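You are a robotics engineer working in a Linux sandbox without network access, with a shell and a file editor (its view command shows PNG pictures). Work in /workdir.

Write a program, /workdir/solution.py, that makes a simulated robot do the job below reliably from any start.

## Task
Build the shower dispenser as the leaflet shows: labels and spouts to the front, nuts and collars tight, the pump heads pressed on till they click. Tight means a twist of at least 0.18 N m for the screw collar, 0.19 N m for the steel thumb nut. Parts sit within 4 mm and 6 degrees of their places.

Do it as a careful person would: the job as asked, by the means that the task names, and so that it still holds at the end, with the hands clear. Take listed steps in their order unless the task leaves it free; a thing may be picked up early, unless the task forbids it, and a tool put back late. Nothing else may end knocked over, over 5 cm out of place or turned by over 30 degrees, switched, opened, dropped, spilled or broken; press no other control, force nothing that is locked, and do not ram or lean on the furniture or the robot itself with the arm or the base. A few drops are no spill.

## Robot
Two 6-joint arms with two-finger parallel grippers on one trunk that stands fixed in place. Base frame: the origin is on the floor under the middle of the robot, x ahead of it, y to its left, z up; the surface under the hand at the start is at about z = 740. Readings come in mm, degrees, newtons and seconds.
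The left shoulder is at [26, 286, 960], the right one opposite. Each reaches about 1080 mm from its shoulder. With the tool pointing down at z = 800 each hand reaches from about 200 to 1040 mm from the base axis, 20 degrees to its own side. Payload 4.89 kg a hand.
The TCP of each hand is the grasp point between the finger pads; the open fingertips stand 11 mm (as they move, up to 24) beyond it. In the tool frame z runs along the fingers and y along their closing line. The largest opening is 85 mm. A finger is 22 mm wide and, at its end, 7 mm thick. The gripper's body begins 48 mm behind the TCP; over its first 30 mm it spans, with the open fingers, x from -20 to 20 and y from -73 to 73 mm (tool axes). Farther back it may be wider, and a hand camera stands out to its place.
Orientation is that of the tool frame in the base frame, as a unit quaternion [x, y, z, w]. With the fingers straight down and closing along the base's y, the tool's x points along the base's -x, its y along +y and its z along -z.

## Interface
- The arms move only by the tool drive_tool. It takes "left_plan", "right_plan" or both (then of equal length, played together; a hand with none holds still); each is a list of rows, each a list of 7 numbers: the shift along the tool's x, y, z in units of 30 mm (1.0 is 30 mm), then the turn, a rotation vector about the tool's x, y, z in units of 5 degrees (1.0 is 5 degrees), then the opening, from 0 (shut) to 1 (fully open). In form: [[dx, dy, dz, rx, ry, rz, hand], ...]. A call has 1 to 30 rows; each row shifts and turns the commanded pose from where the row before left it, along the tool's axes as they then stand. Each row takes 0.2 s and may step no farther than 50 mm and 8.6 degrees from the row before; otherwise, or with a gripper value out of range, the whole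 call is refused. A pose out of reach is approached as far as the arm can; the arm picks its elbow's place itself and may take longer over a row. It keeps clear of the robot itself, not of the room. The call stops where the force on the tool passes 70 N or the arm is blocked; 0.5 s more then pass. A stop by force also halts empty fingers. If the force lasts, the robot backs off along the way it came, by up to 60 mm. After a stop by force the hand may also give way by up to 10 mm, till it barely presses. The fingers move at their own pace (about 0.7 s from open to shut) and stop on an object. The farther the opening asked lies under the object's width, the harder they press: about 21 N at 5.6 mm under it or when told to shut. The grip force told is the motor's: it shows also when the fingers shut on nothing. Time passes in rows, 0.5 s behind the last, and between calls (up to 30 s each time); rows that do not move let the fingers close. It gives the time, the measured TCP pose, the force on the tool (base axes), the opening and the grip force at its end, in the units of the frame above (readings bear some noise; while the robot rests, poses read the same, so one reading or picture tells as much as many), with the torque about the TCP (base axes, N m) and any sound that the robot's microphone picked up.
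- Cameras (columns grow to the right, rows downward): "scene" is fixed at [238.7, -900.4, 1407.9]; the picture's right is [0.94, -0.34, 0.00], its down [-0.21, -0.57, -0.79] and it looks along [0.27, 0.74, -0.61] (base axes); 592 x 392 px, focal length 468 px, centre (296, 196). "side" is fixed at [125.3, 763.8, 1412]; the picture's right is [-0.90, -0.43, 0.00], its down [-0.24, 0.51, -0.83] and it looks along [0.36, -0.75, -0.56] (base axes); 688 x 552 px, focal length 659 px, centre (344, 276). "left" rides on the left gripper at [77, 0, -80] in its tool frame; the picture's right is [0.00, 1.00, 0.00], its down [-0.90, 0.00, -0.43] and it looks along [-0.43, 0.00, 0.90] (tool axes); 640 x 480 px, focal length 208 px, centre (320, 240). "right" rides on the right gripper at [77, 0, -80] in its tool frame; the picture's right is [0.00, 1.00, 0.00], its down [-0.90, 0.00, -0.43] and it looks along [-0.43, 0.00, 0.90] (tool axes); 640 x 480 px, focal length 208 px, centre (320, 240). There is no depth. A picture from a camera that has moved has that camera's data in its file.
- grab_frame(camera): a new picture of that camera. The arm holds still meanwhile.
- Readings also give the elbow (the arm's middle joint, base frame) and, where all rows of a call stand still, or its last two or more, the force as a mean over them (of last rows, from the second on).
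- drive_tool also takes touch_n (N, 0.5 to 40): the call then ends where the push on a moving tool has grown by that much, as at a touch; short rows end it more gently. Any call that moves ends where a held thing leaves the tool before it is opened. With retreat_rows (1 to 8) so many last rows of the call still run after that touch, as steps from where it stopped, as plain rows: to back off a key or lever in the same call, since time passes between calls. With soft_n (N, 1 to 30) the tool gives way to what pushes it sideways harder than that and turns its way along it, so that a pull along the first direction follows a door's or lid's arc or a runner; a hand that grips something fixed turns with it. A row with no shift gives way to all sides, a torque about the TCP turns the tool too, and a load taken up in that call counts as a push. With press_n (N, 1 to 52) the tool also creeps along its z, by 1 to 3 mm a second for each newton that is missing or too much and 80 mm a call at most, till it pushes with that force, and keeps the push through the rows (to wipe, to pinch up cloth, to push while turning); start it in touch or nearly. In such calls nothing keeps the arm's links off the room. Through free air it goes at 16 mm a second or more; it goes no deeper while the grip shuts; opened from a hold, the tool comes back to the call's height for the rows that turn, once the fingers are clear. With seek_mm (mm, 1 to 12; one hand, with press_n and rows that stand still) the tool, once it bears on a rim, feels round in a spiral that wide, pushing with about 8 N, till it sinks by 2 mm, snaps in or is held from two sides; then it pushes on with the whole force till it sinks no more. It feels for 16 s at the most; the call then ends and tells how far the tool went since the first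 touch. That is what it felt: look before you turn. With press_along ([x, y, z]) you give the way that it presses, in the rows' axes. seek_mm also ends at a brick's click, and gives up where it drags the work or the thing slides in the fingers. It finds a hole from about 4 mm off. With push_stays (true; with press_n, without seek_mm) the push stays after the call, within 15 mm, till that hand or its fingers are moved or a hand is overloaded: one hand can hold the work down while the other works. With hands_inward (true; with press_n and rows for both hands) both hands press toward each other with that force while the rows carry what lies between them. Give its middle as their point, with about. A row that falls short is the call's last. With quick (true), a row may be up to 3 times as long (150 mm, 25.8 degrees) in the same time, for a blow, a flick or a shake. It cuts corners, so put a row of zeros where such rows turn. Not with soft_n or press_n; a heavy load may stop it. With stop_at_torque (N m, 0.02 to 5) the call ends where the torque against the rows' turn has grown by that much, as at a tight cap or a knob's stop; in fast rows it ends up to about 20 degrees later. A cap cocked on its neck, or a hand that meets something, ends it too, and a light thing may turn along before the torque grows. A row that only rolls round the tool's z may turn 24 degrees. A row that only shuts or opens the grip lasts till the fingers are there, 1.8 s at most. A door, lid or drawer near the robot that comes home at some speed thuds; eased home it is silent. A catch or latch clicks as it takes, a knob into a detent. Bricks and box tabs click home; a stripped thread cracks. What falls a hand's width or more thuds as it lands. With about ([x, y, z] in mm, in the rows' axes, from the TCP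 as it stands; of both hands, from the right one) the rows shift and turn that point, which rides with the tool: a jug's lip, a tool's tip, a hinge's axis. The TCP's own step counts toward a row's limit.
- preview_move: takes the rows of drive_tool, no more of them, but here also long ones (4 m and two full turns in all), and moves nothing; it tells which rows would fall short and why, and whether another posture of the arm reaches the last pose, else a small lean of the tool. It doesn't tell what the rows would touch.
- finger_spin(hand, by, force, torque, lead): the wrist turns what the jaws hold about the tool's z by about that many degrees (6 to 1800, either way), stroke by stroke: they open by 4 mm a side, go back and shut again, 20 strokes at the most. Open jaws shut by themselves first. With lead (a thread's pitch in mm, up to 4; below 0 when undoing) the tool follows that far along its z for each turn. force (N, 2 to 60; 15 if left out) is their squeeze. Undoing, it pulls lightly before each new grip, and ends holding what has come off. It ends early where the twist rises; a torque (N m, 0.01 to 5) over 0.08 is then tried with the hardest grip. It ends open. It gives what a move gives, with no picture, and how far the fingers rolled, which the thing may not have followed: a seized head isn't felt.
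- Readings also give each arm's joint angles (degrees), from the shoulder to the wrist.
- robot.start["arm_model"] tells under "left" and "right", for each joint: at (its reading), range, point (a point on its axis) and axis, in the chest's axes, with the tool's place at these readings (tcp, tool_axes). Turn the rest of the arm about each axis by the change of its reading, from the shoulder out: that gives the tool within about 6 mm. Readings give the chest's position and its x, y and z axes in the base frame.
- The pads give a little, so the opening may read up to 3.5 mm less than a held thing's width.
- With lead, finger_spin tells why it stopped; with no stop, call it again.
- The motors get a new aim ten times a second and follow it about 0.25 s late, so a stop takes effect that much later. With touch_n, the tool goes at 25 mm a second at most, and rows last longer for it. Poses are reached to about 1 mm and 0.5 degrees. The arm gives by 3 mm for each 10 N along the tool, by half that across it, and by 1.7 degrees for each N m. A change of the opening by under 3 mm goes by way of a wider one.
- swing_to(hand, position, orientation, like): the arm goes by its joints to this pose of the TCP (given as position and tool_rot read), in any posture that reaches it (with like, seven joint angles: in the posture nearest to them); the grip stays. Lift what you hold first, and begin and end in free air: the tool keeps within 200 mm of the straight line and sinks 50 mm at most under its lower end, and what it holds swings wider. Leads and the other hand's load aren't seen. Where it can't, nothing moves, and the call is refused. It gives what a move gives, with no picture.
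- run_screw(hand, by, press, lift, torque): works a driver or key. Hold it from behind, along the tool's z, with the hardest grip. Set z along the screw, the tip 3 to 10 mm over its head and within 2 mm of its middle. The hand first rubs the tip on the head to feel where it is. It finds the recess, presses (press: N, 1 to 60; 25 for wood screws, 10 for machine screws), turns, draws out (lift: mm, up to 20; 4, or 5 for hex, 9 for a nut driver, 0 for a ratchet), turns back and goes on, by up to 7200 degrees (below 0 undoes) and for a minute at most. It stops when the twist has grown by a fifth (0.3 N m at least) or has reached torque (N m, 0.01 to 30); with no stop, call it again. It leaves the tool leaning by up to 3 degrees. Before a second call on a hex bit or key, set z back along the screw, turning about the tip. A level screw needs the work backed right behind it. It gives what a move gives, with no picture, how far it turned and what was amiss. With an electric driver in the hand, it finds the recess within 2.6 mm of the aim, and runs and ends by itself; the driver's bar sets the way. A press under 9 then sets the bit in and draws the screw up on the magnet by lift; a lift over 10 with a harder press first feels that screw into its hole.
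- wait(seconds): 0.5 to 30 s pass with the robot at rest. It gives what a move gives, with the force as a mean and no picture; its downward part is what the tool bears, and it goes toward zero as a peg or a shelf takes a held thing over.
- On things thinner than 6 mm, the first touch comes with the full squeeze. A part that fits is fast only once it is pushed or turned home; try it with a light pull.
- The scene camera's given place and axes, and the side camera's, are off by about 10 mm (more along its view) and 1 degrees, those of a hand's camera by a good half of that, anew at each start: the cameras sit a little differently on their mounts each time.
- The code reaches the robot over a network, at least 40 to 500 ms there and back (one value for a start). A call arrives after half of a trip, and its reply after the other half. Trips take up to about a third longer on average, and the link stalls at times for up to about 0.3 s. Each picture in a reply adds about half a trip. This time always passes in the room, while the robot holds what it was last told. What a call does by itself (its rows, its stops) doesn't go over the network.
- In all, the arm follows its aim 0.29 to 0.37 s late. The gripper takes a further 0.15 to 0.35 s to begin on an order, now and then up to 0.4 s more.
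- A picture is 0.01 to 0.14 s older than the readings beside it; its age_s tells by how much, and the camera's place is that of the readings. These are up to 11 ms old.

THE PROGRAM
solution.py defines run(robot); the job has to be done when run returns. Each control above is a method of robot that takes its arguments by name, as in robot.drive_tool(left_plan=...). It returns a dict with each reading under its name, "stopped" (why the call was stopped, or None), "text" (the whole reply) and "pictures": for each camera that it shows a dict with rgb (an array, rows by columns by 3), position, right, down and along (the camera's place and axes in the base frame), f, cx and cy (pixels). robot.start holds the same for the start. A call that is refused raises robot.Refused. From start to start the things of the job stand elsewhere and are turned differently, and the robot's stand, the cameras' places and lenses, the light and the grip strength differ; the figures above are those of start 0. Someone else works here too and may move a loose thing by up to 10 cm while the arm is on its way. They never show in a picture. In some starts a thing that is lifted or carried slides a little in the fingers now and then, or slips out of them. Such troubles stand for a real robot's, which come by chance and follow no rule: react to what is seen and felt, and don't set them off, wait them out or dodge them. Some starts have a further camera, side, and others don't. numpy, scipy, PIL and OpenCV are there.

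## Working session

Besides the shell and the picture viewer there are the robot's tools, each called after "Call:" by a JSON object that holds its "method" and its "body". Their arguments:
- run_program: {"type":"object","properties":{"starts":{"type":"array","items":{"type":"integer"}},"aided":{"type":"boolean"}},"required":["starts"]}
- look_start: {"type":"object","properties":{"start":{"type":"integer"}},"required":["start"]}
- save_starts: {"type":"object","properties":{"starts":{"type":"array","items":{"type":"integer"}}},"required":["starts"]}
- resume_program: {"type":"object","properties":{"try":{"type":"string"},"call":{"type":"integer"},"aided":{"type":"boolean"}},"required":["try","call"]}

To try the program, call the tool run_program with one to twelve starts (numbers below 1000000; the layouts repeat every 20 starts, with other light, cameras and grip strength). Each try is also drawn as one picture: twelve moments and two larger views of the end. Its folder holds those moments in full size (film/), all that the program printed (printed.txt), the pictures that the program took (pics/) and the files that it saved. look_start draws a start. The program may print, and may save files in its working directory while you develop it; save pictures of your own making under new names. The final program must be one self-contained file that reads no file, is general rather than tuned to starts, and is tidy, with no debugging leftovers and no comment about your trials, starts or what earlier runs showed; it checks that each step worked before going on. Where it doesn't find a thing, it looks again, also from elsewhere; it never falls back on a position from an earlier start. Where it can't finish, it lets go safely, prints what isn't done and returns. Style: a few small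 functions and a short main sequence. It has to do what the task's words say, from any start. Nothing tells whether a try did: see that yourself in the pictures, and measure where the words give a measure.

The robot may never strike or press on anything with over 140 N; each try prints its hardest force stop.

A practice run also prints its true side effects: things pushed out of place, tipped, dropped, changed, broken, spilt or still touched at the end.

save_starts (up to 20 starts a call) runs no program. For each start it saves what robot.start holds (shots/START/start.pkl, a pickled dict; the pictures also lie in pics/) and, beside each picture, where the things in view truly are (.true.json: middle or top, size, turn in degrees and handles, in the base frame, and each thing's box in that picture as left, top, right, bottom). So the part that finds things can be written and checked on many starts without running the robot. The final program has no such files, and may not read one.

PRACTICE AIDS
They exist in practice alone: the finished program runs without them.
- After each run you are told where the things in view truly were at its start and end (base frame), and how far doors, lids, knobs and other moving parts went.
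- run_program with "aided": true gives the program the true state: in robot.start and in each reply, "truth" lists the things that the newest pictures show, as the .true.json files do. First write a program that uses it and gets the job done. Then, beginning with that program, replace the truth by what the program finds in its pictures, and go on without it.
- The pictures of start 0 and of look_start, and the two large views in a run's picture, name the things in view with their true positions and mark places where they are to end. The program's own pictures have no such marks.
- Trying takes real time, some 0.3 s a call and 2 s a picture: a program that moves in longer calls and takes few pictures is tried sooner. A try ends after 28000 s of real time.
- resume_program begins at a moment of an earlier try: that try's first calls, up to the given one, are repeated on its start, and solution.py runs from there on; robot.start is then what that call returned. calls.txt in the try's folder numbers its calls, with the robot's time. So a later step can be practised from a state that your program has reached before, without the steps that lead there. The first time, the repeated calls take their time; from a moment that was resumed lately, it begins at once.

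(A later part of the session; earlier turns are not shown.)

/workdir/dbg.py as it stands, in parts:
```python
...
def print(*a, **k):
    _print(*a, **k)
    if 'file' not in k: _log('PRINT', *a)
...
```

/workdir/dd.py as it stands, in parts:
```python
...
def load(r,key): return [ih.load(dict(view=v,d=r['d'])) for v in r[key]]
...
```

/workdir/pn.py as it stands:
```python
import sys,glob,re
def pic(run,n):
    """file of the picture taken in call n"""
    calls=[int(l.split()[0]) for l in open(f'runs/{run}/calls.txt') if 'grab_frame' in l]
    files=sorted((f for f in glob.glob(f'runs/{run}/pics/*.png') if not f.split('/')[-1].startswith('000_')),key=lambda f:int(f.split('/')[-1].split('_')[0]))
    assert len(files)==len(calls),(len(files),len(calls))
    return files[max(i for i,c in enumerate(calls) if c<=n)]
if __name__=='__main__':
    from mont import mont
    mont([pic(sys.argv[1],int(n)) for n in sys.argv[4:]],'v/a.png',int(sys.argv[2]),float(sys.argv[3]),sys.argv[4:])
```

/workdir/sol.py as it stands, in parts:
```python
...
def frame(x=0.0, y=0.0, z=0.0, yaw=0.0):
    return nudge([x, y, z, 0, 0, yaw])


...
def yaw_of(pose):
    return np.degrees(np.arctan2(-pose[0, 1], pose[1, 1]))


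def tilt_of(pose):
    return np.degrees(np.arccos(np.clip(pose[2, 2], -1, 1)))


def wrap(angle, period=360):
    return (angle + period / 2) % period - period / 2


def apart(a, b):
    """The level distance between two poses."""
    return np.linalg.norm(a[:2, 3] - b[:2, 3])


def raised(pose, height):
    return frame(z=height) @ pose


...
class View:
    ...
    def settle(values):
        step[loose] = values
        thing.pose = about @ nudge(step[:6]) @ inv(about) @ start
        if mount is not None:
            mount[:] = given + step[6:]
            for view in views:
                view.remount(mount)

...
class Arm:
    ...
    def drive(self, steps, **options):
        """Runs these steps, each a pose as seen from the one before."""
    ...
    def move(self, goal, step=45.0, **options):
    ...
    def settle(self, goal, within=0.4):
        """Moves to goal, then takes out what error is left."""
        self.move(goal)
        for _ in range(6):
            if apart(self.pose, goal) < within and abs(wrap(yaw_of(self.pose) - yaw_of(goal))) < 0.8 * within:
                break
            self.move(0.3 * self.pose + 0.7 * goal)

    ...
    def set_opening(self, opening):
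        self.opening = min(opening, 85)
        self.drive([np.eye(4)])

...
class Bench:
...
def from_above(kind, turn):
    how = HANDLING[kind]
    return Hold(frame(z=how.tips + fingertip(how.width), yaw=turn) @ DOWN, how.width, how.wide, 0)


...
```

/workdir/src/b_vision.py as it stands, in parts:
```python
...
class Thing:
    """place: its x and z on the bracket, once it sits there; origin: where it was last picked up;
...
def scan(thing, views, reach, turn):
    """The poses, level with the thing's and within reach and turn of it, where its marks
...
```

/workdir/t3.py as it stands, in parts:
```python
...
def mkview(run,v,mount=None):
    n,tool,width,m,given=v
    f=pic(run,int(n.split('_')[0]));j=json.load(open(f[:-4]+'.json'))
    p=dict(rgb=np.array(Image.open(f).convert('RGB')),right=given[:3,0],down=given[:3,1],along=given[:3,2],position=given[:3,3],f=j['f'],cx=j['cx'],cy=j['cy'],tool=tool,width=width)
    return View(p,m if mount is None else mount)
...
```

```bash
cd /workdir; grep -v touch_n runs/032_start200/log.txt | awk '/install ==== head/{c++} c>=1' | grep -v "^.*regard" | cut -c1-200 | sed -n 1,100p
```

```text
[1809 #698] install ==== head grey (508.0,258.1,740.0 y-74.7 t0.0) -> (-78.0, 141) (584.8,2.8,881.0 y-99.7 t0.0)
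[1815 #701] spot head r12 True sc 0.59 q 0.84 (507.3,257.8,740.0 y-74.6 t0.0) err[0.1, -0.3, -0.4] Tyaw -75.0 Ttilt 0
[1815 #701] spot head r12 True sc 0.68 q 0.62 (438.3,133.9,740.0 y-90.2 t0.0) err[-0.4, -1.1, -0.4] Tyaw -89.0 Ttilt 0
[1815 #701] spot head r12 True sc 0.66 q 0.87 (486.4,180.2,740.0 y-110.3 t0.0) err[-0.6, 0.3, -0.4] Tyaw -110.0 Ttilt 0
[1815 #701] grasp right (0.0,0.0,26.6 y120.0 t180.0) w24 hand (507.3,257.8,766.6 y45.4 t180.0) twist -2
[1817 #703] spot head r12 True sc 0.69 q 0.74 (507.9,257.7,740.0 y-74.4 t0.0) err[0.6, -0.4, -0.4] Tyaw -75.0 Ttilt 0
[1833 #714] spot_assembly r8 True sc 0.54 q 0.51 (571.2,-75.0,740.0 y-99.7 t0.0) err[-0.8, -0.3, -0.2] Tyaw -100.0 Ttilt 0
[1840 #720] offer head rests 4.8 off 0.5
[1843 #722] grasp right (0.0,0.0,26.6 y120.0 t180.0) w24 hand (584.4,1.9,912.6 y20.4 t180.0) twist -7
[1845 #724] spot head r12 True sc 0.47 q 0.54 (585.6,2.4,886.0 y-100.0 t0.0) err[0.1, 0.4, -0.4] Tyaw -101.0 Ttilt 0
[1863 #737] spot_assembly r8 True sc 0.49 q 0.49 (571.3,-74.5,740.0 y-99.7 t0.0) err[-0.7, 0.1, -0.2] Tyaw -100.0 Ttilt 0
[1863 #737] confirm head True sc 0.43 q 0.53 err[-1.0, 0.3, -0.4] Tyaw -100.0 Ttilt 0 yaw -99.7
[1863 #737] install ==== head grey (438.3,133.9,740.0 y-90.2 t0.0) -> (0.0, 141) (571.3,-74.5,881.0 y-99.7 t0.0)
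[1873 #742] spot head r12 True sc 0.67 q 0.91 (438.8,134.8,740.0 y-89.8 t0.0) err[0.1, -0.2, -0.4] Tyaw -89.0 Ttilt 0
[1873 #742] spot head r12 True sc 0.67 q 0.9 (486.7,180.5,740.0 y-110.0 t0.0) err[-0.3, 0.5, -0.4] Tyaw -110.0 Ttilt 0
[1873 #742] grasp left (0.0,0.0,26.6 y75.0 t180.0) w24 hand (438.8,134.8,766.6 y-14.8 t180.0) twist 6
[1875 #744] spot head r12 True sc 0.73 q 0.91 (438.7,134.9,740.0 y-89.2 t0.0) err[-0.0, -0.2, -0.4] Tyaw -89.0 Ttilt 0
[1889 #753]     l  {} [556.6, -38.3, 960.5] F [-1.4, 0.5, 0.4] w 0.1 heard: thud | stopped in row 7 (left hand): the held thing left the tool; the commanded pose is now the measured one
[1889 #753] PRINT Trouble: the head has left the fingers.
[1889 #753] recover 
[1889 #753] find head
[1908 #764] identify head 150 q 0.69 (471.8,77.1,760.4 y159.6 t178.9)  err[-0.0, 0.3, 1.0] Tyaw -20.0 Ttilt 180
[1949 #773] identify head 30 q 0.88 (471.8,77.3,759.8 y159.3 t178.7)  err[-0.2, 0.3, 0.1] Tyaw -20.0 Ttilt 180
[1979 #775] spot head r12 True sc 0.08 q 0.85 (471.8,77.1,759.8 y159.1 t178.7) err[-0.2, 0.0, 0.1] Tyaw -20.0 Ttilt 180
[1979 #775] spot head r12 True sc 0.66 q 0.89 (486.6,180.6,740.0 y-110.0 t0.0) err[-0.4, 0.6, -0.4] Tyaw -110.0 Ttilt 0
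[1979 #775] relay 
[1979 #775] grasp left (0.0,-17.5,-14.7 y90.0 t54.0) w24 hand (478.4,93.3,774.4 y69.1 t125.7) twist 59
[2014 #777] spot head r12 True sc 0.66 q 0.89 (471.3,77.2,759.8 y158.4 t178.7) err[-0.6, 0.1, 0.1] Tyaw -20.0 Ttilt 180
[2021 #782] PRINT Trouble: the fingers have missed the head.
[2021 #782] recover 
[2027 #784] find head
[2042 #790] identify head 150 q 0.92 (467.7,70.5,760.6 y154.9 t178.7)  err[-0.5, 0.2, 1.0] Tyaw -24.0 Ttilt 180
[2083 #796] identify head 30 q 0.92 (467.7,70.4,760.2 y155.4 t179.4)  err[-0.5, 0.1, 0.7] Tyaw -24.0 Ttilt 180
[2112 #798] spot head r12 True sc 0.09 q 0.81 (467.4,70.7,760.2 y156.0 t179.4) err[-0.9, 0.5, 0.7] Tyaw -24.0 Ttilt 180
[2112 #798] spot head r12 True sc 0.66 q 0.82 (486.4,180.8,740.0 y-109.2 t0.0) err[-0.7, 0.7, -0.4] Tyaw -110.0 Ttilt 0
[2112 #798] relay 
[2112 #798] grasp left (4.5,16.9,-14.7 y-105.0 t54.0) w24 hand (464.7,53.3,774.7 y-99.0 t125.4) twist -39
[2144 #800] spot head r12 True sc 0.66 q 0.88 (467.8,70.4,760.2 y156.0 t179.4) err[-0.4, 0.2, 0.7] Tyaw -24.0 Ttilt 180
[2154 #808] set_down (605.5,154.8,774.6 y150.0 t90.0) hand (593.1,162.4,792.9 y-29.9 t143.8) twist -19
[2160 #810]     l  {} [591.8, 160.7, 897.1] F [0.7, 0.4, -0.1] w 22.6 heard: thud
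[2162 #811]     l  {} [590.3, 159.4, 887.9] F [-2.2, -1.2, 1.1] w 0.0 stopped in row 2 (left hand): the held thing left the tool; the commanded pose is now the measured one
[2162 #811] PRINT Trouble: the head has left the fingers.
[2162 #811] recover 
[2165 #813] find head
[2177 #819] identify head 150 q 0.86 (655.7,270.7,752.1 y14.0 t89.5)  err[0.1, 0.2, -0.1] Tyaw -73.0 Ttilt 90
[2221 #826] identify head 30 q 0.80 (655.4,270.3,752.1 y14.3 t88.8)  err[-0.1, -0.2, -0.1] Tyaw -73.0 Ttilt 90
[2250 #828] spot head r12 True sc 0.06 q 0.84 (655.6,270.7,752.1 y14.8 t88.8) err[0.3, 0.2, -0.1] Tyaw -73.0 Ttilt 90
[2250 #828] relay 
[2250 #828] grasp left (18.5,0.2,10.7 y0.0 t126.0) w24 hand (646.6,264.6,770.5 y14.8 t143.5) twist 16
[2256 #830] spot head r12 True sc 0.06 q 0.82 (655.3,270.2,752.1 y13.6 t88.8) err[-0.4, -0.3, -0.1] Tyaw -73.0 Ttilt 90
[2266 #837] set_down (493.9,90.0,740.0 y75.0 t0.0) hand (499.8,107.5,750.2 y74.9 t126.2) twist 64
[2284 #850] offer head rests -1.1 off 1.0
[2299 #858] spot head r12 True sc 0.08 q 0.55 (510.7,85.4,740.0 y90.8 t0.0) err[8.4, 11.6, -0.4] Tyaw 18.0 Ttilt 0
[2299 #858] spot head r12 True sc 0.46 q 0.77 (486.7,181.6,740.0 y-108.4 t0.0) err[-0.4, 1.3, -0.4] Tyaw -110.0 Ttilt 0
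[2299 #858] grasp right (0.0,0.0,26.6 y-120.0 t180.0) w24 hand (510.7,85.4,766.6 y-29.2 t180.0) twist -66
[2303 #860] spot head r12 True sc 0.19 q 0.54 (510.8,85.1,740.0 y89.1 t0.0) err[8.4, 10.9, -0.4] Tyaw 18.0 Ttilt 0
[2322 #871] spot_assembly r8 True sc 0.54 q 0.52 (571.6,-74.9,740.0 y-99.7 t0.0) err[-0.4, -0.2, -0.2] Tyaw -100.0 Ttilt 0
[2330 #878] offer head rests 4.9 off 0.5
[2334 #880] grasp right (0.0,0.0,26.6 y-120.1 t180.0) w24 hand (571.6,-74.9,912.6 y140.2 t180.0) twist 119
[2335 #882] spot head r12 True sc 0.28 q 0.59 (571.7,-74.3,886.0 y-114.4 t0.0) err[-6.9, -6.4, 0.6] Tyaw -160.0 Ttilt 1
[2356 #896] spot_assembly r8 True sc 0.45 q 0.46 (571.9,-73.8,740.0 y-99.9 t0.0) err[-0.1, 0.8, -0.2] Tyaw -100.0 Ttilt 0
[2359 #898] spot_assembly r8 True sc 0.5 q 0.5 (571.2,-74.7,740.0 y-99.8 t0.0) err[-0.9, -0.0, -0.2] Tyaw -100.0 Ttilt 0
[2362 #900] spot_assembly r8 True sc 0.43 q 0.43 (571.9,-74.6,740.0 y-99.9 t0.0) err[-0.1, 0.1, -0.2] Tyaw -100.0 Ttilt 0
[2362 #900] confirm head True sc 0.36 q 0.58 err[-4.6, -7.6, -0.4] Tyaw -145.0 Ttilt 0 yaw -99.9
[2362 #900] install ==== head grey (486.7,181.6,740.0 y-108.4 t0.0) -> (78.0, 141) (558.6,-151.4,881.0 y-99.9 t0.0)
[2372 #905] spot head r12 True sc 0.67 q 0.95 (486.6,180.1,740.0 y-110.2 t0.0) err[-0.3, 0.1, -0.4] Tyaw -110.0 Ttilt 0
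[2372 #905] grasp left (0.0,0.0,26.6 y90.0 t180.0) w24 hand (486.6,180.1,766.6 y-20.2 t180.0) twist -7
[2374 #907] spot head r12 True sc 0.72 q 0.92 (486.5,180.3,740.0 y-110.1 t0.0) err[-0.5, 0.3, -0.4] Tyaw -110.0 Ttilt 0
[2390 #918] spot_assembly r8 True sc 0.45 q 0.65 (571.8,-74.1,740.0 y-99.8 t0.0) err[-0.3, 0.5, -0.2] Tyaw -100.0 Ttilt 0
[2398 #924] offer head rests 4.6 off 0.5
[2401 #926] grasp left (0.0,0.0,26.6 y90.3 t180.0) w24 hand (558.5,-151.0,912.6 y-9.6 t180.0) twist 29
[2403 #928] spot head r12 True sc 0.56 q 0.89 (558.3,-150.8,886.0 y-108.1 t0.0) err[0.2, 0.8, 0.6] Tyaw -108.0 Ttilt 1
[2420 #940] spot_assembly r8 True sc 0.48 q 0.58 (571.7,-74.2,740.0 y-99.8 t0.0) err[-0.4, 0.4, -0.2] Tyaw -100.0 Ttilt 0
[2420 #940] confirm head True sc 0.58 q 0.75 err[-0.1, -0.1, -0.4] Tyaw -100.0 Ttilt 1 yaw -99.8
[2420 #940] PRINT The dispenser is built.
[2428 #943] cpu 551.785000257
```

```bash
cd /workdir && grep -v touch_n runs/032_start235/log.txt | awk '/install ==== bottle/{c++} c==2' | grep -v "^.*regard" | cut -c1-170 | sed -n 1,70p
```

```text
[248 #95] install ==== bottle cream (838.0,220.0,740.0 y-62.1 t0.0) -> (0.0, 8) (588.0,-42.7,748.0 y96.3 t0.0)
[251 #97] spot_assembly r8 True sc 0.78 q 0.66 (587.9,-43.4,740.0 y96.2 t0.0) err[-1.1, -0.6, -0.2] Tyaw 96.0 Ttilt 0
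[256 #100] spot bottle r12 True sc 0.7 q 0.74 (837.9,220.1,740.0 y-62.8 t0.0) err[-0.1, 0.1, 0.2] Tyaw 27.0 Ttilt 0
[260 #102] spot bottle r12 True sc 0.59 q 0.64 (837.7,220.1,740.0 y-62.7 t0.0) err[-0.3, 0.1, 0.2] Tyaw 27.0 Ttilt 0
[260 #102] print_on 270 0.0005350134416730118
[264 #104] spot bottle r12 True sc 0.59 q 0.75 (838.4,220.0,740.0 y-63.2 t0.0) err[0.4, 0.0, 0.2] Tyaw 27.0 Ttilt 0
[264 #104] print_on 180 0.0034996936950605208
[277 #109] spot bottle r12 False sc 0.08 q 0.26 (838.4,220.0,740.0 y-63.2 t0.0) err[0.4, 0.0, 0.2] Tyaw 27.0 Ttilt 0
[277 #109] PRINT Trouble: the bottle has moved.
[277 #109] recover 
[280 #111] find bottle
[301 #120] identify bottle 150 q 0.57 (839.3,221.0,739.6 y27.1 t0.9)  err[0.6, 0.4, -0.2] Tyaw 27.0 Ttilt 0
[350 #128] identify bottle 30 q 0.63 (838.7,220.5,739.7 y27.3 t0.6)  err[0.4, 0.2, -0.1] Tyaw 27.0 Ttilt 0
[387 #133] spot_assembly r8 True sc 0.79 q 0.68 (588.1,-43.4,740.0 y96.2 t0.0) err[-0.9, -0.6, -0.2] Tyaw 96.0 Ttilt 0
[392 #136] spot bottle r12 True sc 0.69 q 0.74 (837.8,220.0,740.0 y27.2 t0.0) err[-0.2, -0.0, 0.2] Tyaw 27.0 Ttilt 0
[395 #138] spot bottle r12 True sc 0.6 q 0.72 (838.2,220.2,740.0 y28.2 t0.0) err[0.2, 0.2, 0.2] Tyaw 27.0 Ttilt 0
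[395 #138] print_on 180 0.0010334840379928392
[399 #140] spot bottle r12 True sc 0.56 q 0.78 (838.1,219.7,740.0 y26.8 t0.0) err[0.1, -0.3, 0.2] Tyaw 27.0 Ttilt 0
[399 #140] print_on 90 0.0010768230398468341
[410 #144] spot bottle r12 False sc 0.08 q 0.2 (838.1,219.7,740.0 y26.8 t0.0) err[0.1, -0.3, 0.2] Tyaw 27.0 Ttilt 0
[410 #144] PRINT Trouble: the bottle has moved.
[410 #144] recover 
[414 #146] find bottle
[437 #156] identify bottle 150 q 0.49 (838.7,220.7,739.4 y27.3 t0.6)  err[0.5, 0.1, -0.4] Tyaw 27.0 Ttilt 0
[484 #164] identify bottle 30 q 0.48 (878.7,144.9,768.6 y117.2 t97.4)  err[15.2, -25.5, -34.7] Tyaw 27.0 Ttilt 0
[530 #172] identify bottle 150 q 0.68 (838.5,219.4,739.8 y-61.5 t0.2)  err[0.4, -0.4, 0.1] Tyaw 27.0 Ttilt 0
[578 #179] identify bottle 30 q 0.50 (838.2,219.5,739.3 y26.4 t0.2)  err[0.0, -0.3, -0.4] Tyaw 27.0 Ttilt 0
[614 #183] spot_assembly r8 True sc 0.79 q 0.68 (588.0,-43.3,740.0 y96.3 t0.0) err[-1.0, -0.5, -0.2] Tyaw 96.0 Ttilt 0
[619 #186] spot bottle r12 True sc 0.7 q 0.74 (837.7,220.1,740.0 y27.3 t0.0) err[-0.3, 0.1, 0.2] Tyaw 27.0 Ttilt 0
[622 #188] spot bottle r12 True sc 0.56 q 0.56 (838.5,219.8,740.0 y29.3 t0.0) err[0.5, -0.2, 0.2] Tyaw 27.0 Ttilt 0
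[622 #188] print_on 180 0.0001663789823711399
[626 #190] spot bottle r12 True sc 0.57 q 0.75 (838.5,219.9,740.0 y27.1 t0.0) err[0.5, -0.1, 0.2] Tyaw 27.0 Ttilt 0
[626 #190] print_on 90 0.0028349682464057758
[637 #194] spot bottle r12 False sc 0.04 q 0.15 (838.5,219.9,740.0 y27.1 t0.0) err[0.5, -0.1, 0.2] Tyaw 27.0 Ttilt 0
[637 #194] PRINT Trouble: the bottle has moved.
[637 #194] recover 
[641 #196] find bottle
[662 #205] identify bottle 150 q 0.51 (838.8,220.6,739.5 y27.4 t0.6)  err[0.4, 0.1, -0.2] Tyaw 27.0 Ttilt 0
[708 #213] identify bottle 30 q 0.50 (838.4,220.4,739.5 y27.0 t0.4)  err[0.2, 0.0, -0.3] Tyaw 27.0 Ttilt 0
[740 #217] spot_assembly r8 True sc 0.78 q 0.7 (588.1,-43.3,740.0 y96.3 t0.0) err[-0.9, -0.5, -0.2] Tyaw 96.0 Ttilt 0
[746 #221] spot bottle r12 True sc 0.71 q 0.72 (838.0,220.2,740.0 y27.1 t0.0) err[0.0, 0.2, 0.2] Tyaw 27.0 Ttilt 0
[749 #223] spot bottle r12 True sc 0.64 q 0.68 (837.9,220.3,740.0 y26.6 t0.0) err[-0.1, 0.3, 0.2] Tyaw 27.0 Ttilt 0
[749 #223] print_on 180 0.0009153112202281737
[753 #225] spot bottle r12 True sc 0.58 q 0.77 (838.2,219.8,740.0 y27.4 t0.0) err[0.2, -0.2, 0.2] Tyaw 27.0 Ttilt 0
[753 #225] print_on 90 0.0034051441409787115
[765 #229] spot bottle r12 False sc 0.04 q 0.16 (838.2,219.8,740.0 y27.4 t0.0) err[0.2, -0.2, 0.2] Tyaw 27.0 Ttilt 0
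[765 #229] PRINT Trouble: the bottle has moved.
[765 #229] recover 
[769 #231] find bottle
[789 #240] identify bottle 150 q 0.63 (838.5,220.4,739.5 y-62.7 t0.4)  err[0.2, 0.1, -0.2] Tyaw 27.0 Ttilt 0
[838 #250] identify bottle 30 q 0.72 (838.7,220.3,739.3 y27.1 t0.5)  err[0.3, -0.0, -0.5] Tyaw 27.0 Ttilt 0
[868 #254] spot_assembly r8 True sc 0.78 q 0.7 (588.1,-43.2,740.0 y96.3 t0.0) err[-0.8, -0.4, -0.2] Tyaw 96.0 Ttilt 0
[875 #258] spot bottle r12 True sc 0.7 q 0.74 (837.8,220.0,740.0 y27.6 t0.0) err[-0.2, -0.0, 0.2] Tyaw 27.0 Ttilt 0
[878 #260] spot bottle r12 True sc 0.64 q 0.76 (838.2,220.3,740.0 y28.3 t0.0) err[0.2, 0.3, 0.2] Tyaw 27.0 Ttilt 0
[878 #260] print_on 180 0.0033178689755249636
[882 #262] spot bottle r12 True sc 0.59 q 0.8 (838.3,219.6,740.0 y27.1 t0.0) err[0.3, -0.4, 0.2] Tyaw 27.0 Ttilt 0
[882 #262] print_on 90 0.0036486022962038656
[893 #266] spot bottle r12 True sc 0.59 q 0.69 (838.0,219.4,740.0 y28.0 t0.0) err[-0.0, -0.6, 0.2] Tyaw 27.0 Ttilt 0
[893 #266] print_on 0 None
[893 #266] relay 
[893 #266] grasp left (0.0,0.0,68.6 y-90.0 t180.0) w50 hand (838.0,219.4,808.6 y-62.0 t180.0) twist -57
[908 #270] spot bottle r12 True sc 0.67 q 0.7 (837.9,220.1,740.0 y27.5 t0.0) err[-0.1, 0.1, 0.2] Tyaw 27.0 Ttilt 0
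[922 #277] set_down (673.6,180.0,740.0 y75.0 t0.0) hand (673.3,180.1,809.2 y-16.1 t179.6) twist -6
[954 #299] offer bottle rests 4.6 off 0.6
[963 #305] spot_assembly r8 True sc 0.8 q 0.66 (588.2,-43.3,740.0 y96.3 t0.0) err[-0.8, -0.6, -0.2] Tyaw 96.0 Ttilt 0
[969 #309] spot bottle r12 True sc 0.74 q 0.83 (673.3,180.8,740.0 y75.6 t0.0) err[-0.7, -0.2, -0.8] Tyaw 75.0 Ttilt 0
[969 #309] spot nut r12 True sc 0.81 q 0.73 (517.6,220.1,740.0 y-88.2 t0.0) err[-0.4, 0.1, 0.0] Tyaw -73.0 Ttilt 0
[969 #309] spot head r12 True sc 0.66 q 0.84 (597.7,216.9,740.0 y-60.4 t0.0) err[-0.4, 0.1, -0.4] Tyaw -60.0 Ttilt 0
[972 #311] spot bottle r12 True sc 0.63 q 0.68 (673.2,180.9,740.0 y73.8 t0.0) err[-0.8, -0.1, -0.8] Tyaw 75.0 Ttilt 0
[972 #311] print_on 180 0.001644992045426612
```

```bash
cd /workdir && python pn.py 032_start200 3 0.8 858 860 882 896 898 900 && cp v/a.png v/b.png; python pn.py 032_start235 3 0.8 104 109 144 194 229 266
```

```text
(no output)
```

View /workdir/v/b.png

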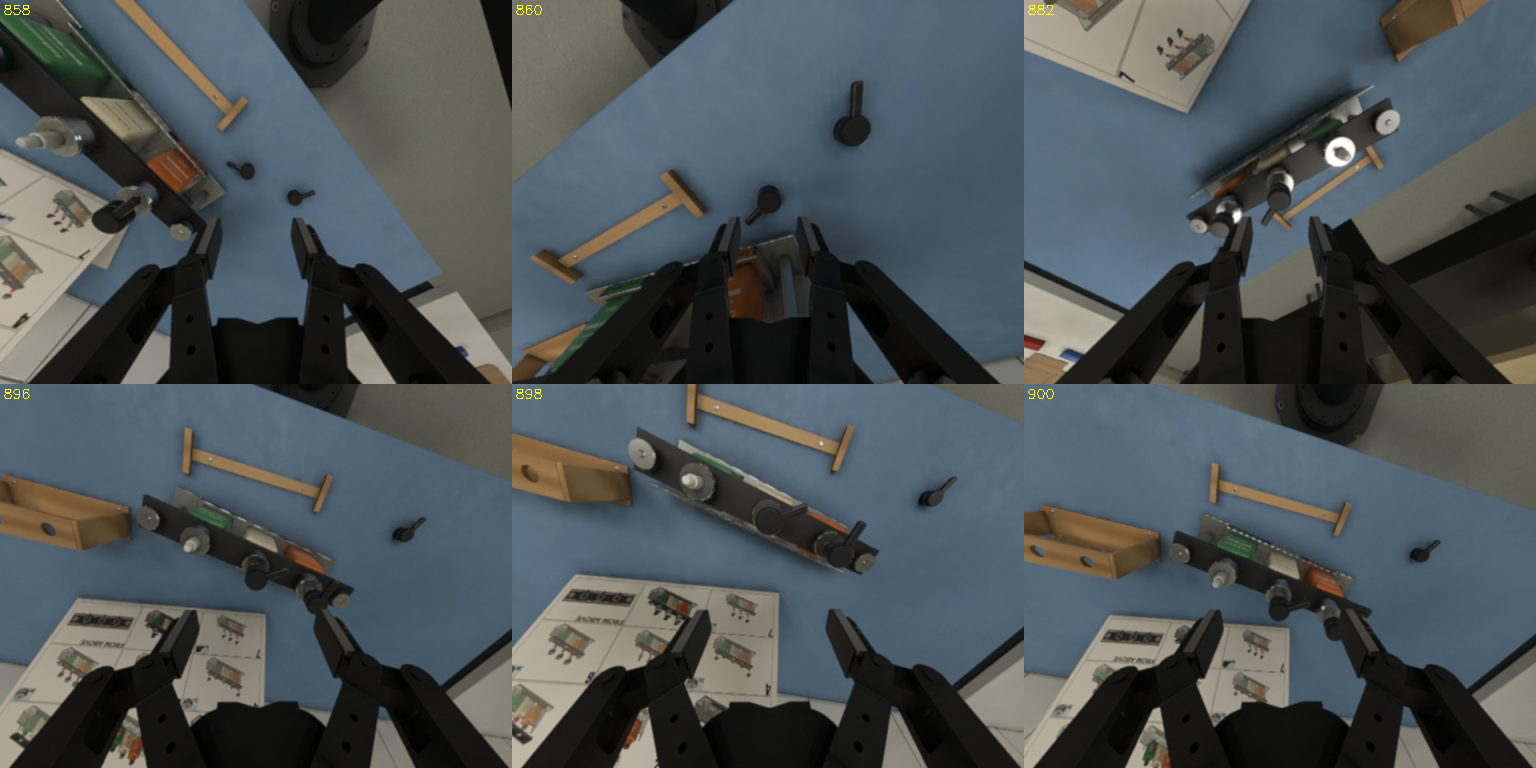

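View /workdir/v/a.png

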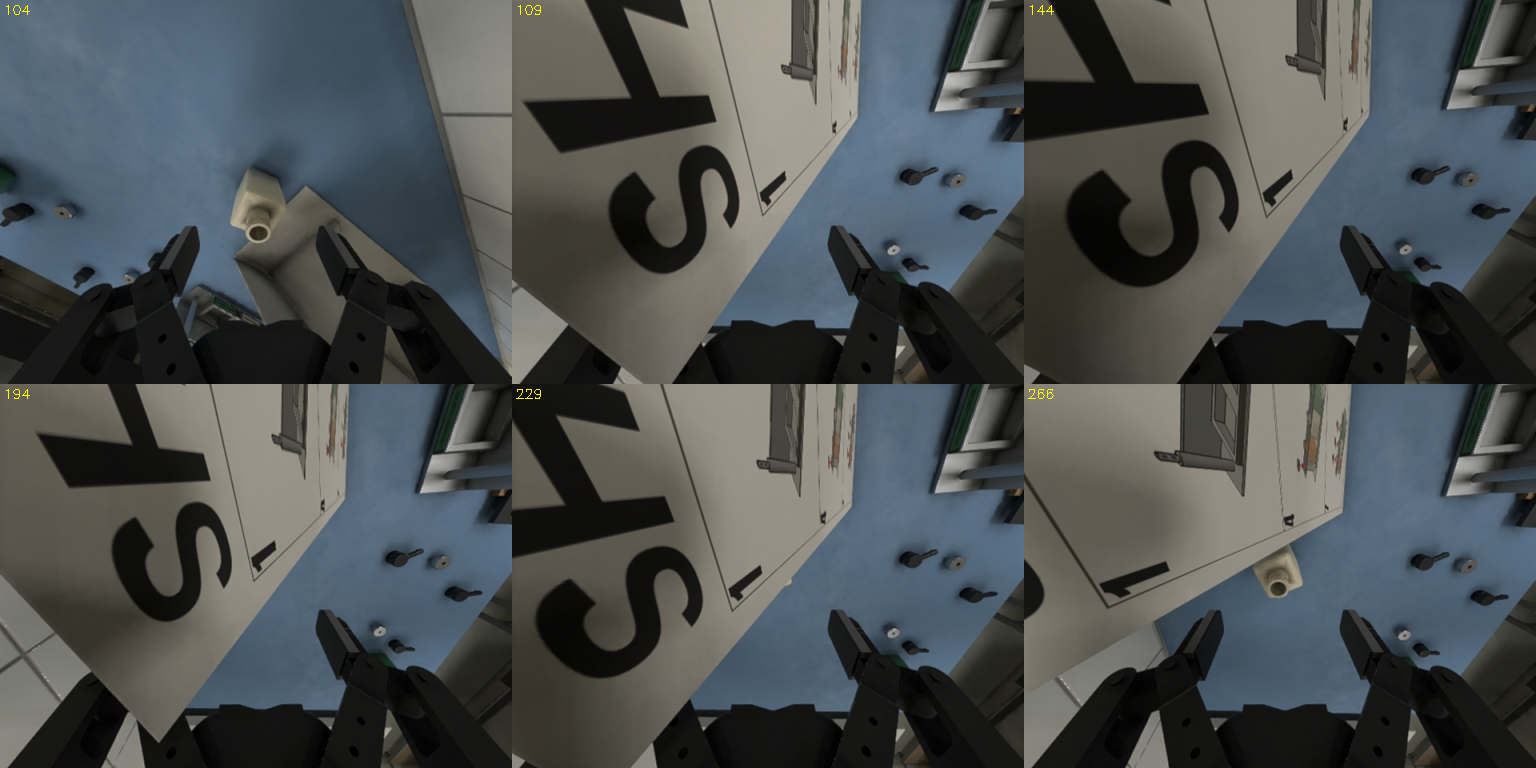

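```bash
cd /workdir && export OMP_NUM_THREADS=1 OPENBLAS_NUM_THREADS=1; cat > t5.py <<'EOF'
from t3 import *
for run in sys.argv[1:]:
    out=[]
    for n,k,c,p0,p,q,others,opt,views,truth in pickle.load(open(f'runs/{run}/snaps.pkl','rb')):
        if k!='head' or opt or not others or len(views)!=1 or tilt_of(p)>3: continue
        T=[t for t in truth if 'head' in t['name']]
        if not T: continue
        t=min(T,key=lambda t:np.linalg.norm(np.array(t['centre'][:2])-p[:2,3]))
        if np.linalg.norm(np.array(t['centre'][:2])-p[:2,3])>16 or t['tilt']>5: continue
        v=mkview(run,views[0]);like=Thing(k,frame(*p[:3,3],t['yaw']),c)
        P=[(s,wrap(yaw_of(pp)-t['yaw']),apart(pp,p)) for s,pp in islice(scan(like,[v],12,180),12)]
        good=max([s for s,y,d in P if abs(y)<12 and d<4],default=0);bad=max([(s,round(y)) for s,y,d in P if abs(y)>=12],default=(0,0))
        out.append((round(bad[0]/max(good,.01),2),n,round(good,2),bad[1],'top' if p[2,3]>800 else 'table'))
    print(run,len(out),sorted(out)[-3:],flush=True)
EOF
R=($(ls runs | grep -E "^03[012]_")); timeout 560 python t5.py ${R[@]:0:15} > /tmp/a.txt & timeout 560 python t5.py ${R[@]:15} > /tmp/b.txt; wait; cat /tmp/a.txt /tmp/b.txt
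```

```text
030_start200 33 [(0.82, 1275, 0.55, -73, 'top'), (0.84, 1170, 0.5, 73, 'top'), (0.93, 1186, 0.46, 80, 'top')]
030_start201 24 [(0.68, 624, 0.64, -60, 'top'), (0.68, 640, 0.66, -87, 'top'), (0.77, 587, 0.67, 13, 'top')]
030_start202 21 [(0.74, 730, 0.57, -60, 'top'), (0.79, 772, 0.56, 13, 'top'), (0.83, 761, 0.53, -60, 'top')]
030_start203 22 [(0.83, 665, 0.5, -53, 'top'), (0.92, 634, 0.55, 80, 'top'), (0.95, 589, 0.54, -80, 'top')]
030_start204 24 [(0.64, 601, 0.69, 73, 'top'), (0.69, 586, 0.69, -53, 'top'), (0.77, 558, 0.71, 93, 'top')]
030_start205 26 [(0.55, 754, 0.73, -113, 'top'), (0.65, 843, 0.67, 100, 'top'), (0.84, 830, 0.56, 73, 'top')]
030_start206 22 [(0.54, 676, 0.72, 127, 'top'), (0.57, 622, 0.73, -180, 'top'), (0.68, 578, 0.68, -60, 'top')]
030_start207 13 [(0.34, 93, 0.62, -93, 'table'), (0.82, 631, 0.56, 20, 'top'), (0.88, 645, 0.55, 13, 'top')]
030_start208 24 [(0.85, 678, 0.57, 167, 'top'), (0.89, 724, 0.55, 80, 'top'), (0.89, 763, 0.49, -80, 'top')]
030_start209 23 [(0.88, 681, 0.56, 80, 'top'), (0.9, 669, 0.5, -73, 'top'), (0.92, 620, 0.54, 73, 'top')]
031_start210 8 [(0.32, 237, 0.67, 73, 'table'), (0.33, 90, 0.65, 173, 'table'), (0.34, 195, 0.71, -120, 'table')]
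031_start211 22 [(0.56, 867, 0.72, -107, 'top'), (0.61, 1074, 0.68, -107, 'top'), (0.77, 806, 0.62, 53, 'top')]
031_start212 26 [(0.88, 715, 0.49, -67, 'top'), (0.89, 610, 0.56, 13, 'top'), (0.9, 727, 0.55, 13, 'top')]
031_start213 22 [(0.92, 686, 0.52, 13, 'top'), (0.96, 610, 0.56, 80, 'top'), (0.96, 654, 0.54, -80, 'top')]
031_start214 22 [(0.75, 582, 0.62, 73, 'top'), (0.87, 626, 0.56, 73, 'top'), (0.9, 669, 0.51, -73, 'top')]
031_start215 21 [(0.72, 674, 0.64, 53, 'top'), (0.73, 753, 0.62, -53, 'top'), (0.79, 716, 0.54, 53, 'top')]
031_start216 21 [(0.9, 551, 0.51, 13, 'top'), (0.99, 629, 0.42, -80, 'top'), (1.01, 587, 0.43, 73, 'top')]
031_start217 23 [(0.59, 634, 0.75, 80, 'top'), (0.62, 676, 0.61, 100, 'top'), (0.7, 711, 0.67, 53, 'top')]
031_start218 22 [(0.74, 619, 0.58, 53, 'top'), (0.78, 713, 0.55, -180, 'top'), (0.81, 665, 0.62, -53, 'top')]
031_start219 21 [(0.33, 209, 0.5, -93, 'table'), (0.33, 209, 0.55, 53, 'table'), (0.34, 131, 0.52, 93, 'table')]
032_start200 37 [(0.84, 724, 0.47, 60, 'top'), (0.91, 898, 0.48, -67, 'top'), (0.97, 737, 0.43, 73, 'top')]
032_start207 20 [(0.81, 653, 0.56, 67, 'top'), (0.84, 640, 0.53, 13, 'top'), (0.91, 691, 0.49, -73, 'top')]
032_start210 21 [(0.78, 615, 0.54, -67, 'top'), (0.82, 573, 0.51, 53, 'top'), (0.89, 627, 0.53, -73, 'top')]
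032_start219 21 [(0.9, 632, 0.48, 13, 'top'), (0.9, 670, 0.49, 73, 'top'), (0.91, 711, 0.46, 80, 'top')]
032_start225 24 [(0.6, 719, 0.69, 107, 'top'), (0.72, 607, 0.62, -73, 'top'), (0.73, 708, 0.65, -53, 'top')]
032_start227 20 [(0.82, 617, 0.49, 67, 'top'), (0.83, 646, 0.47, 27, 'top'), (0.84, 658, 0.48, 20, 'top')]
032_start230 22 [(0.77, 627, 0.59, 53, 'top'), (0.79, 676, 0.6, 13, 'top'), (0.83, 638, 0.58, -67, 'top')]
032_start231 26 [(0.55, 799, 0.68, 173, 'top'), (0.56, 812, 0.65, 113, 'top'), (0.79, 716, 0.64, -73, 'top')]
032_start235 21 [(0.65, 905, 0.67, -53, 'top'), (0.73, 811, 0.62, 27, 'top'), (0.76, 862, 0.58, 13, 'top')]
032_start239 21 [(0.79, 663, 0.57, 73, 'top'), (0.79, 709, 0.58, -73, 'top'), (0.82, 619, 0.58, 13, 'top')]
```

```bash
cd /workdir && grep calibrate runs/032_start200/log.txt; sed -n '936,943p' runs/032_start200/calls.txt | cut -c1-150; cat sol.py > solution.py; cat >> solution.py <<'EOF'

def run(robot):
    bench = Bench(robot); arm = bench.arms[1]
    def tell(tag):
        r = robot.grab_frame(camera='left')
        print(tag, [(t['name'][:9], t['centre'], t['yaw'], t['tilt']) for t in r['truth'] if ('pump' in t['name'] or 'collar' in t['name'] or 'cream' in t['name']) and abs(t['centre'][1] + 72) < 20])
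    part = Thing('head', frame(571.8, -74.8, 881, -145))
    hand = part.pose @ from_above('head', 90).pose
    arm.opening = 44
    arm.move(raised(arm.pose, 30)); arm.move(raised(hand, 80)); tell('before')
    arm.settle(raised(hand, 30)); arm.move(hand, step=5, touch_n=8); arm.set_opening(0); print(arm.width)
    for k in range(5):
        r = arm.drive([frame(yaw=-3)] * 3, stop_at_torque=0.2)
        print(k, r['stopped'], r['left_torque'], yaw_of(arm.pose), [l for l in r['text'].split('\n') if 'heard' in l]); tell('')
        if r['stopped']: break
    arm.set_opening(40); arm.move(raised(arm.pose, 80)); tell('after')
EOF
```

```text
[37 #22] calibrate right [-0.3, -1.1, -7.67, -0.46, 0.03, 0.29] (464.0,-99.5,752.0 y-90.0 t0.0)
[89 #45] calibrate left [-0.39, 4.2, -9.03, -0.76, -0.04, 0.5] (463.9,-99.4,752.0 y-90.0 t0.0)
936 2414.8 s drive_tool
937 2416.7 s drive_tool
938 2418.2 s drive_tool
939 2420.1 s drive_tool
940 2420.4 s grab_frame
941 2422.9 s drive_tool
942 2427.0 s drive_tool
943 2428.1 s drive_tool
```

Call:
{"method": "resume_program", "body": {"try": "032_start200", "call": 939, "aided": true}}

```text
start 200: the program ran to its end; ended at 2101 s after 21 calls; force stops 2, the hardest at 117 N; side effects: none; picture: runs/033_start200/film.png
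truly, at the start (base frame, mm): dispenser bracket middle [574.0, -75.0, 799.0], turned -100.0 degrees; orange shampoo bottle middle [486.0, 412.0, 796.0], turned -27.0 degrees; pump middle [599.0, -340.0, 809.0], turned -90.0 degrees; cream conditioner bottle middle [714.0, 253.0, 796.0], turned 126.0 degrees; pump middle [599.0, -400.0, 809.0], turned -90.0 degrees; green body wash bottle middle [837.0, 77.0, 796.0], turned 8.0 degrees; pump middle [599.0, -460.0, 809.0], turned -90.0 degrees; lock bar middle [464.0, -100.0, 756.0], turned -90.0 degrees; screw collar middle [422.0, -319.0, 749.0], turned -62.0 degrees; pump head middle [427.0, 135.0, 750.0], turned -89.0 degrees; screw collar middle [544.0, -436.0, 749.0], turned -85.0 degrees; pump head middle [476.0, 184.0, 750.0], turned -110.0 degrees; screw collar middle [457.0, -501.0, 749.0], turned -122.0 degrees; pump head middle [496.0, 255.0, 750.0], turned -75.0 degrees; steel thumb nut middle [524.0, 130.0, 747.0], turned -73.0 degrees; steel thumb nut middle [557.0, 234.0, 747.0], turned 7.0 degrees
truly, at the end (base frame, mm): dispenser bracket middle [561.0, -71.0, 799.0], turned -94.0 degrees; orange shampoo bottle middle [564.0, 6.0, 804.0], turned -95.0 degrees; pump middle [560.0, -72.0, 830.0], turned -18.0 degrees; cream conditioner bottle middle [560.0, -71.0, 804.0], turned -94.0 degrees; pump middle [599.0, -401.0, 809.0], turned -90.0 degrees; green body wash bottle middle [667.0, 170.0, 765.0], turned 113.0 degrees; pump middle [552.0, -155.0, 807.0], turned -48.0 degrees; lock bar middle [559.0, -71.0, 837.0], turned -95.0 degrees; screw collar middle [422.0, -319.0, 749.0], turned -62.0 degrees; pump head middle [427.0, 135.0, 750.0], turned -89.0 degrees; screw collar middle [544.0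, -436.0, 749.0], turned -85.0 degrees; pump head middle [476.0, 184.0, 750.0], turned -110.0 degrees; screw collar middle [457.0, -501.0, 749.0], turned -122.0 degrees; pump head middle [496.0, 255.0, 750.0], turned -75.0 degrees; steel thumb nut middle [570.0, 66.0, 848.0], turned -117.0 degrees; steel thumb nut middle [544.0, 254.0, 747.0], turned 42.0 degrees
before [('pump', [560.0, -72.0, 830.0], -58.0, 0), ('cream con', [559.0, -71.0, 804.0], -94.0, 0)]
8.6
0 None [-0.01, 0.06, 0.02] -45.79522314319914 []
 [('pump', [561.0, -70.0, 831.0], -52.0, 4), ('cream con', [561.0, -70.0, 805.0], -95.0, 1)]
1 None [-0.05, 0.03, 0.06] -36.83380622144075 []
 [('pump', [562.0, -70.0, 831.0], -43.0, 3), ('cream con', [561.0, -70.0, 805.0], -94.0, 1)]
2 None [0.05, -0.02, -0.04] -27.655691567861858 []
 [('pump', [561.0, -72.0, 832.0], -34.0, 2), ('cream con', [561.0, -70.0, 805.0], -94.0, 0)]
3 None [-0.01, 0.02, 0.01] -18.75543033619636 []
 [('pump', [561.0, -73.0, 832.0], -25.0, 2), ('cream con', [560.0, -71.0, 805.0], -94.0, 1)]
4 None [0.05, 0.05, 0.01] -9.984152394358604 []
 [('pump', [561.0, -73.0, 832.0], -17.0, 2), ('cream con', [561.0, -71.0, 805.0], -94.0, 1)]
after [('pump', [560.0, -72.0, 830.0], -18.0, 0), ('cream con', [560.0, -71.0, 804.0], -94.0, 0)]
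```

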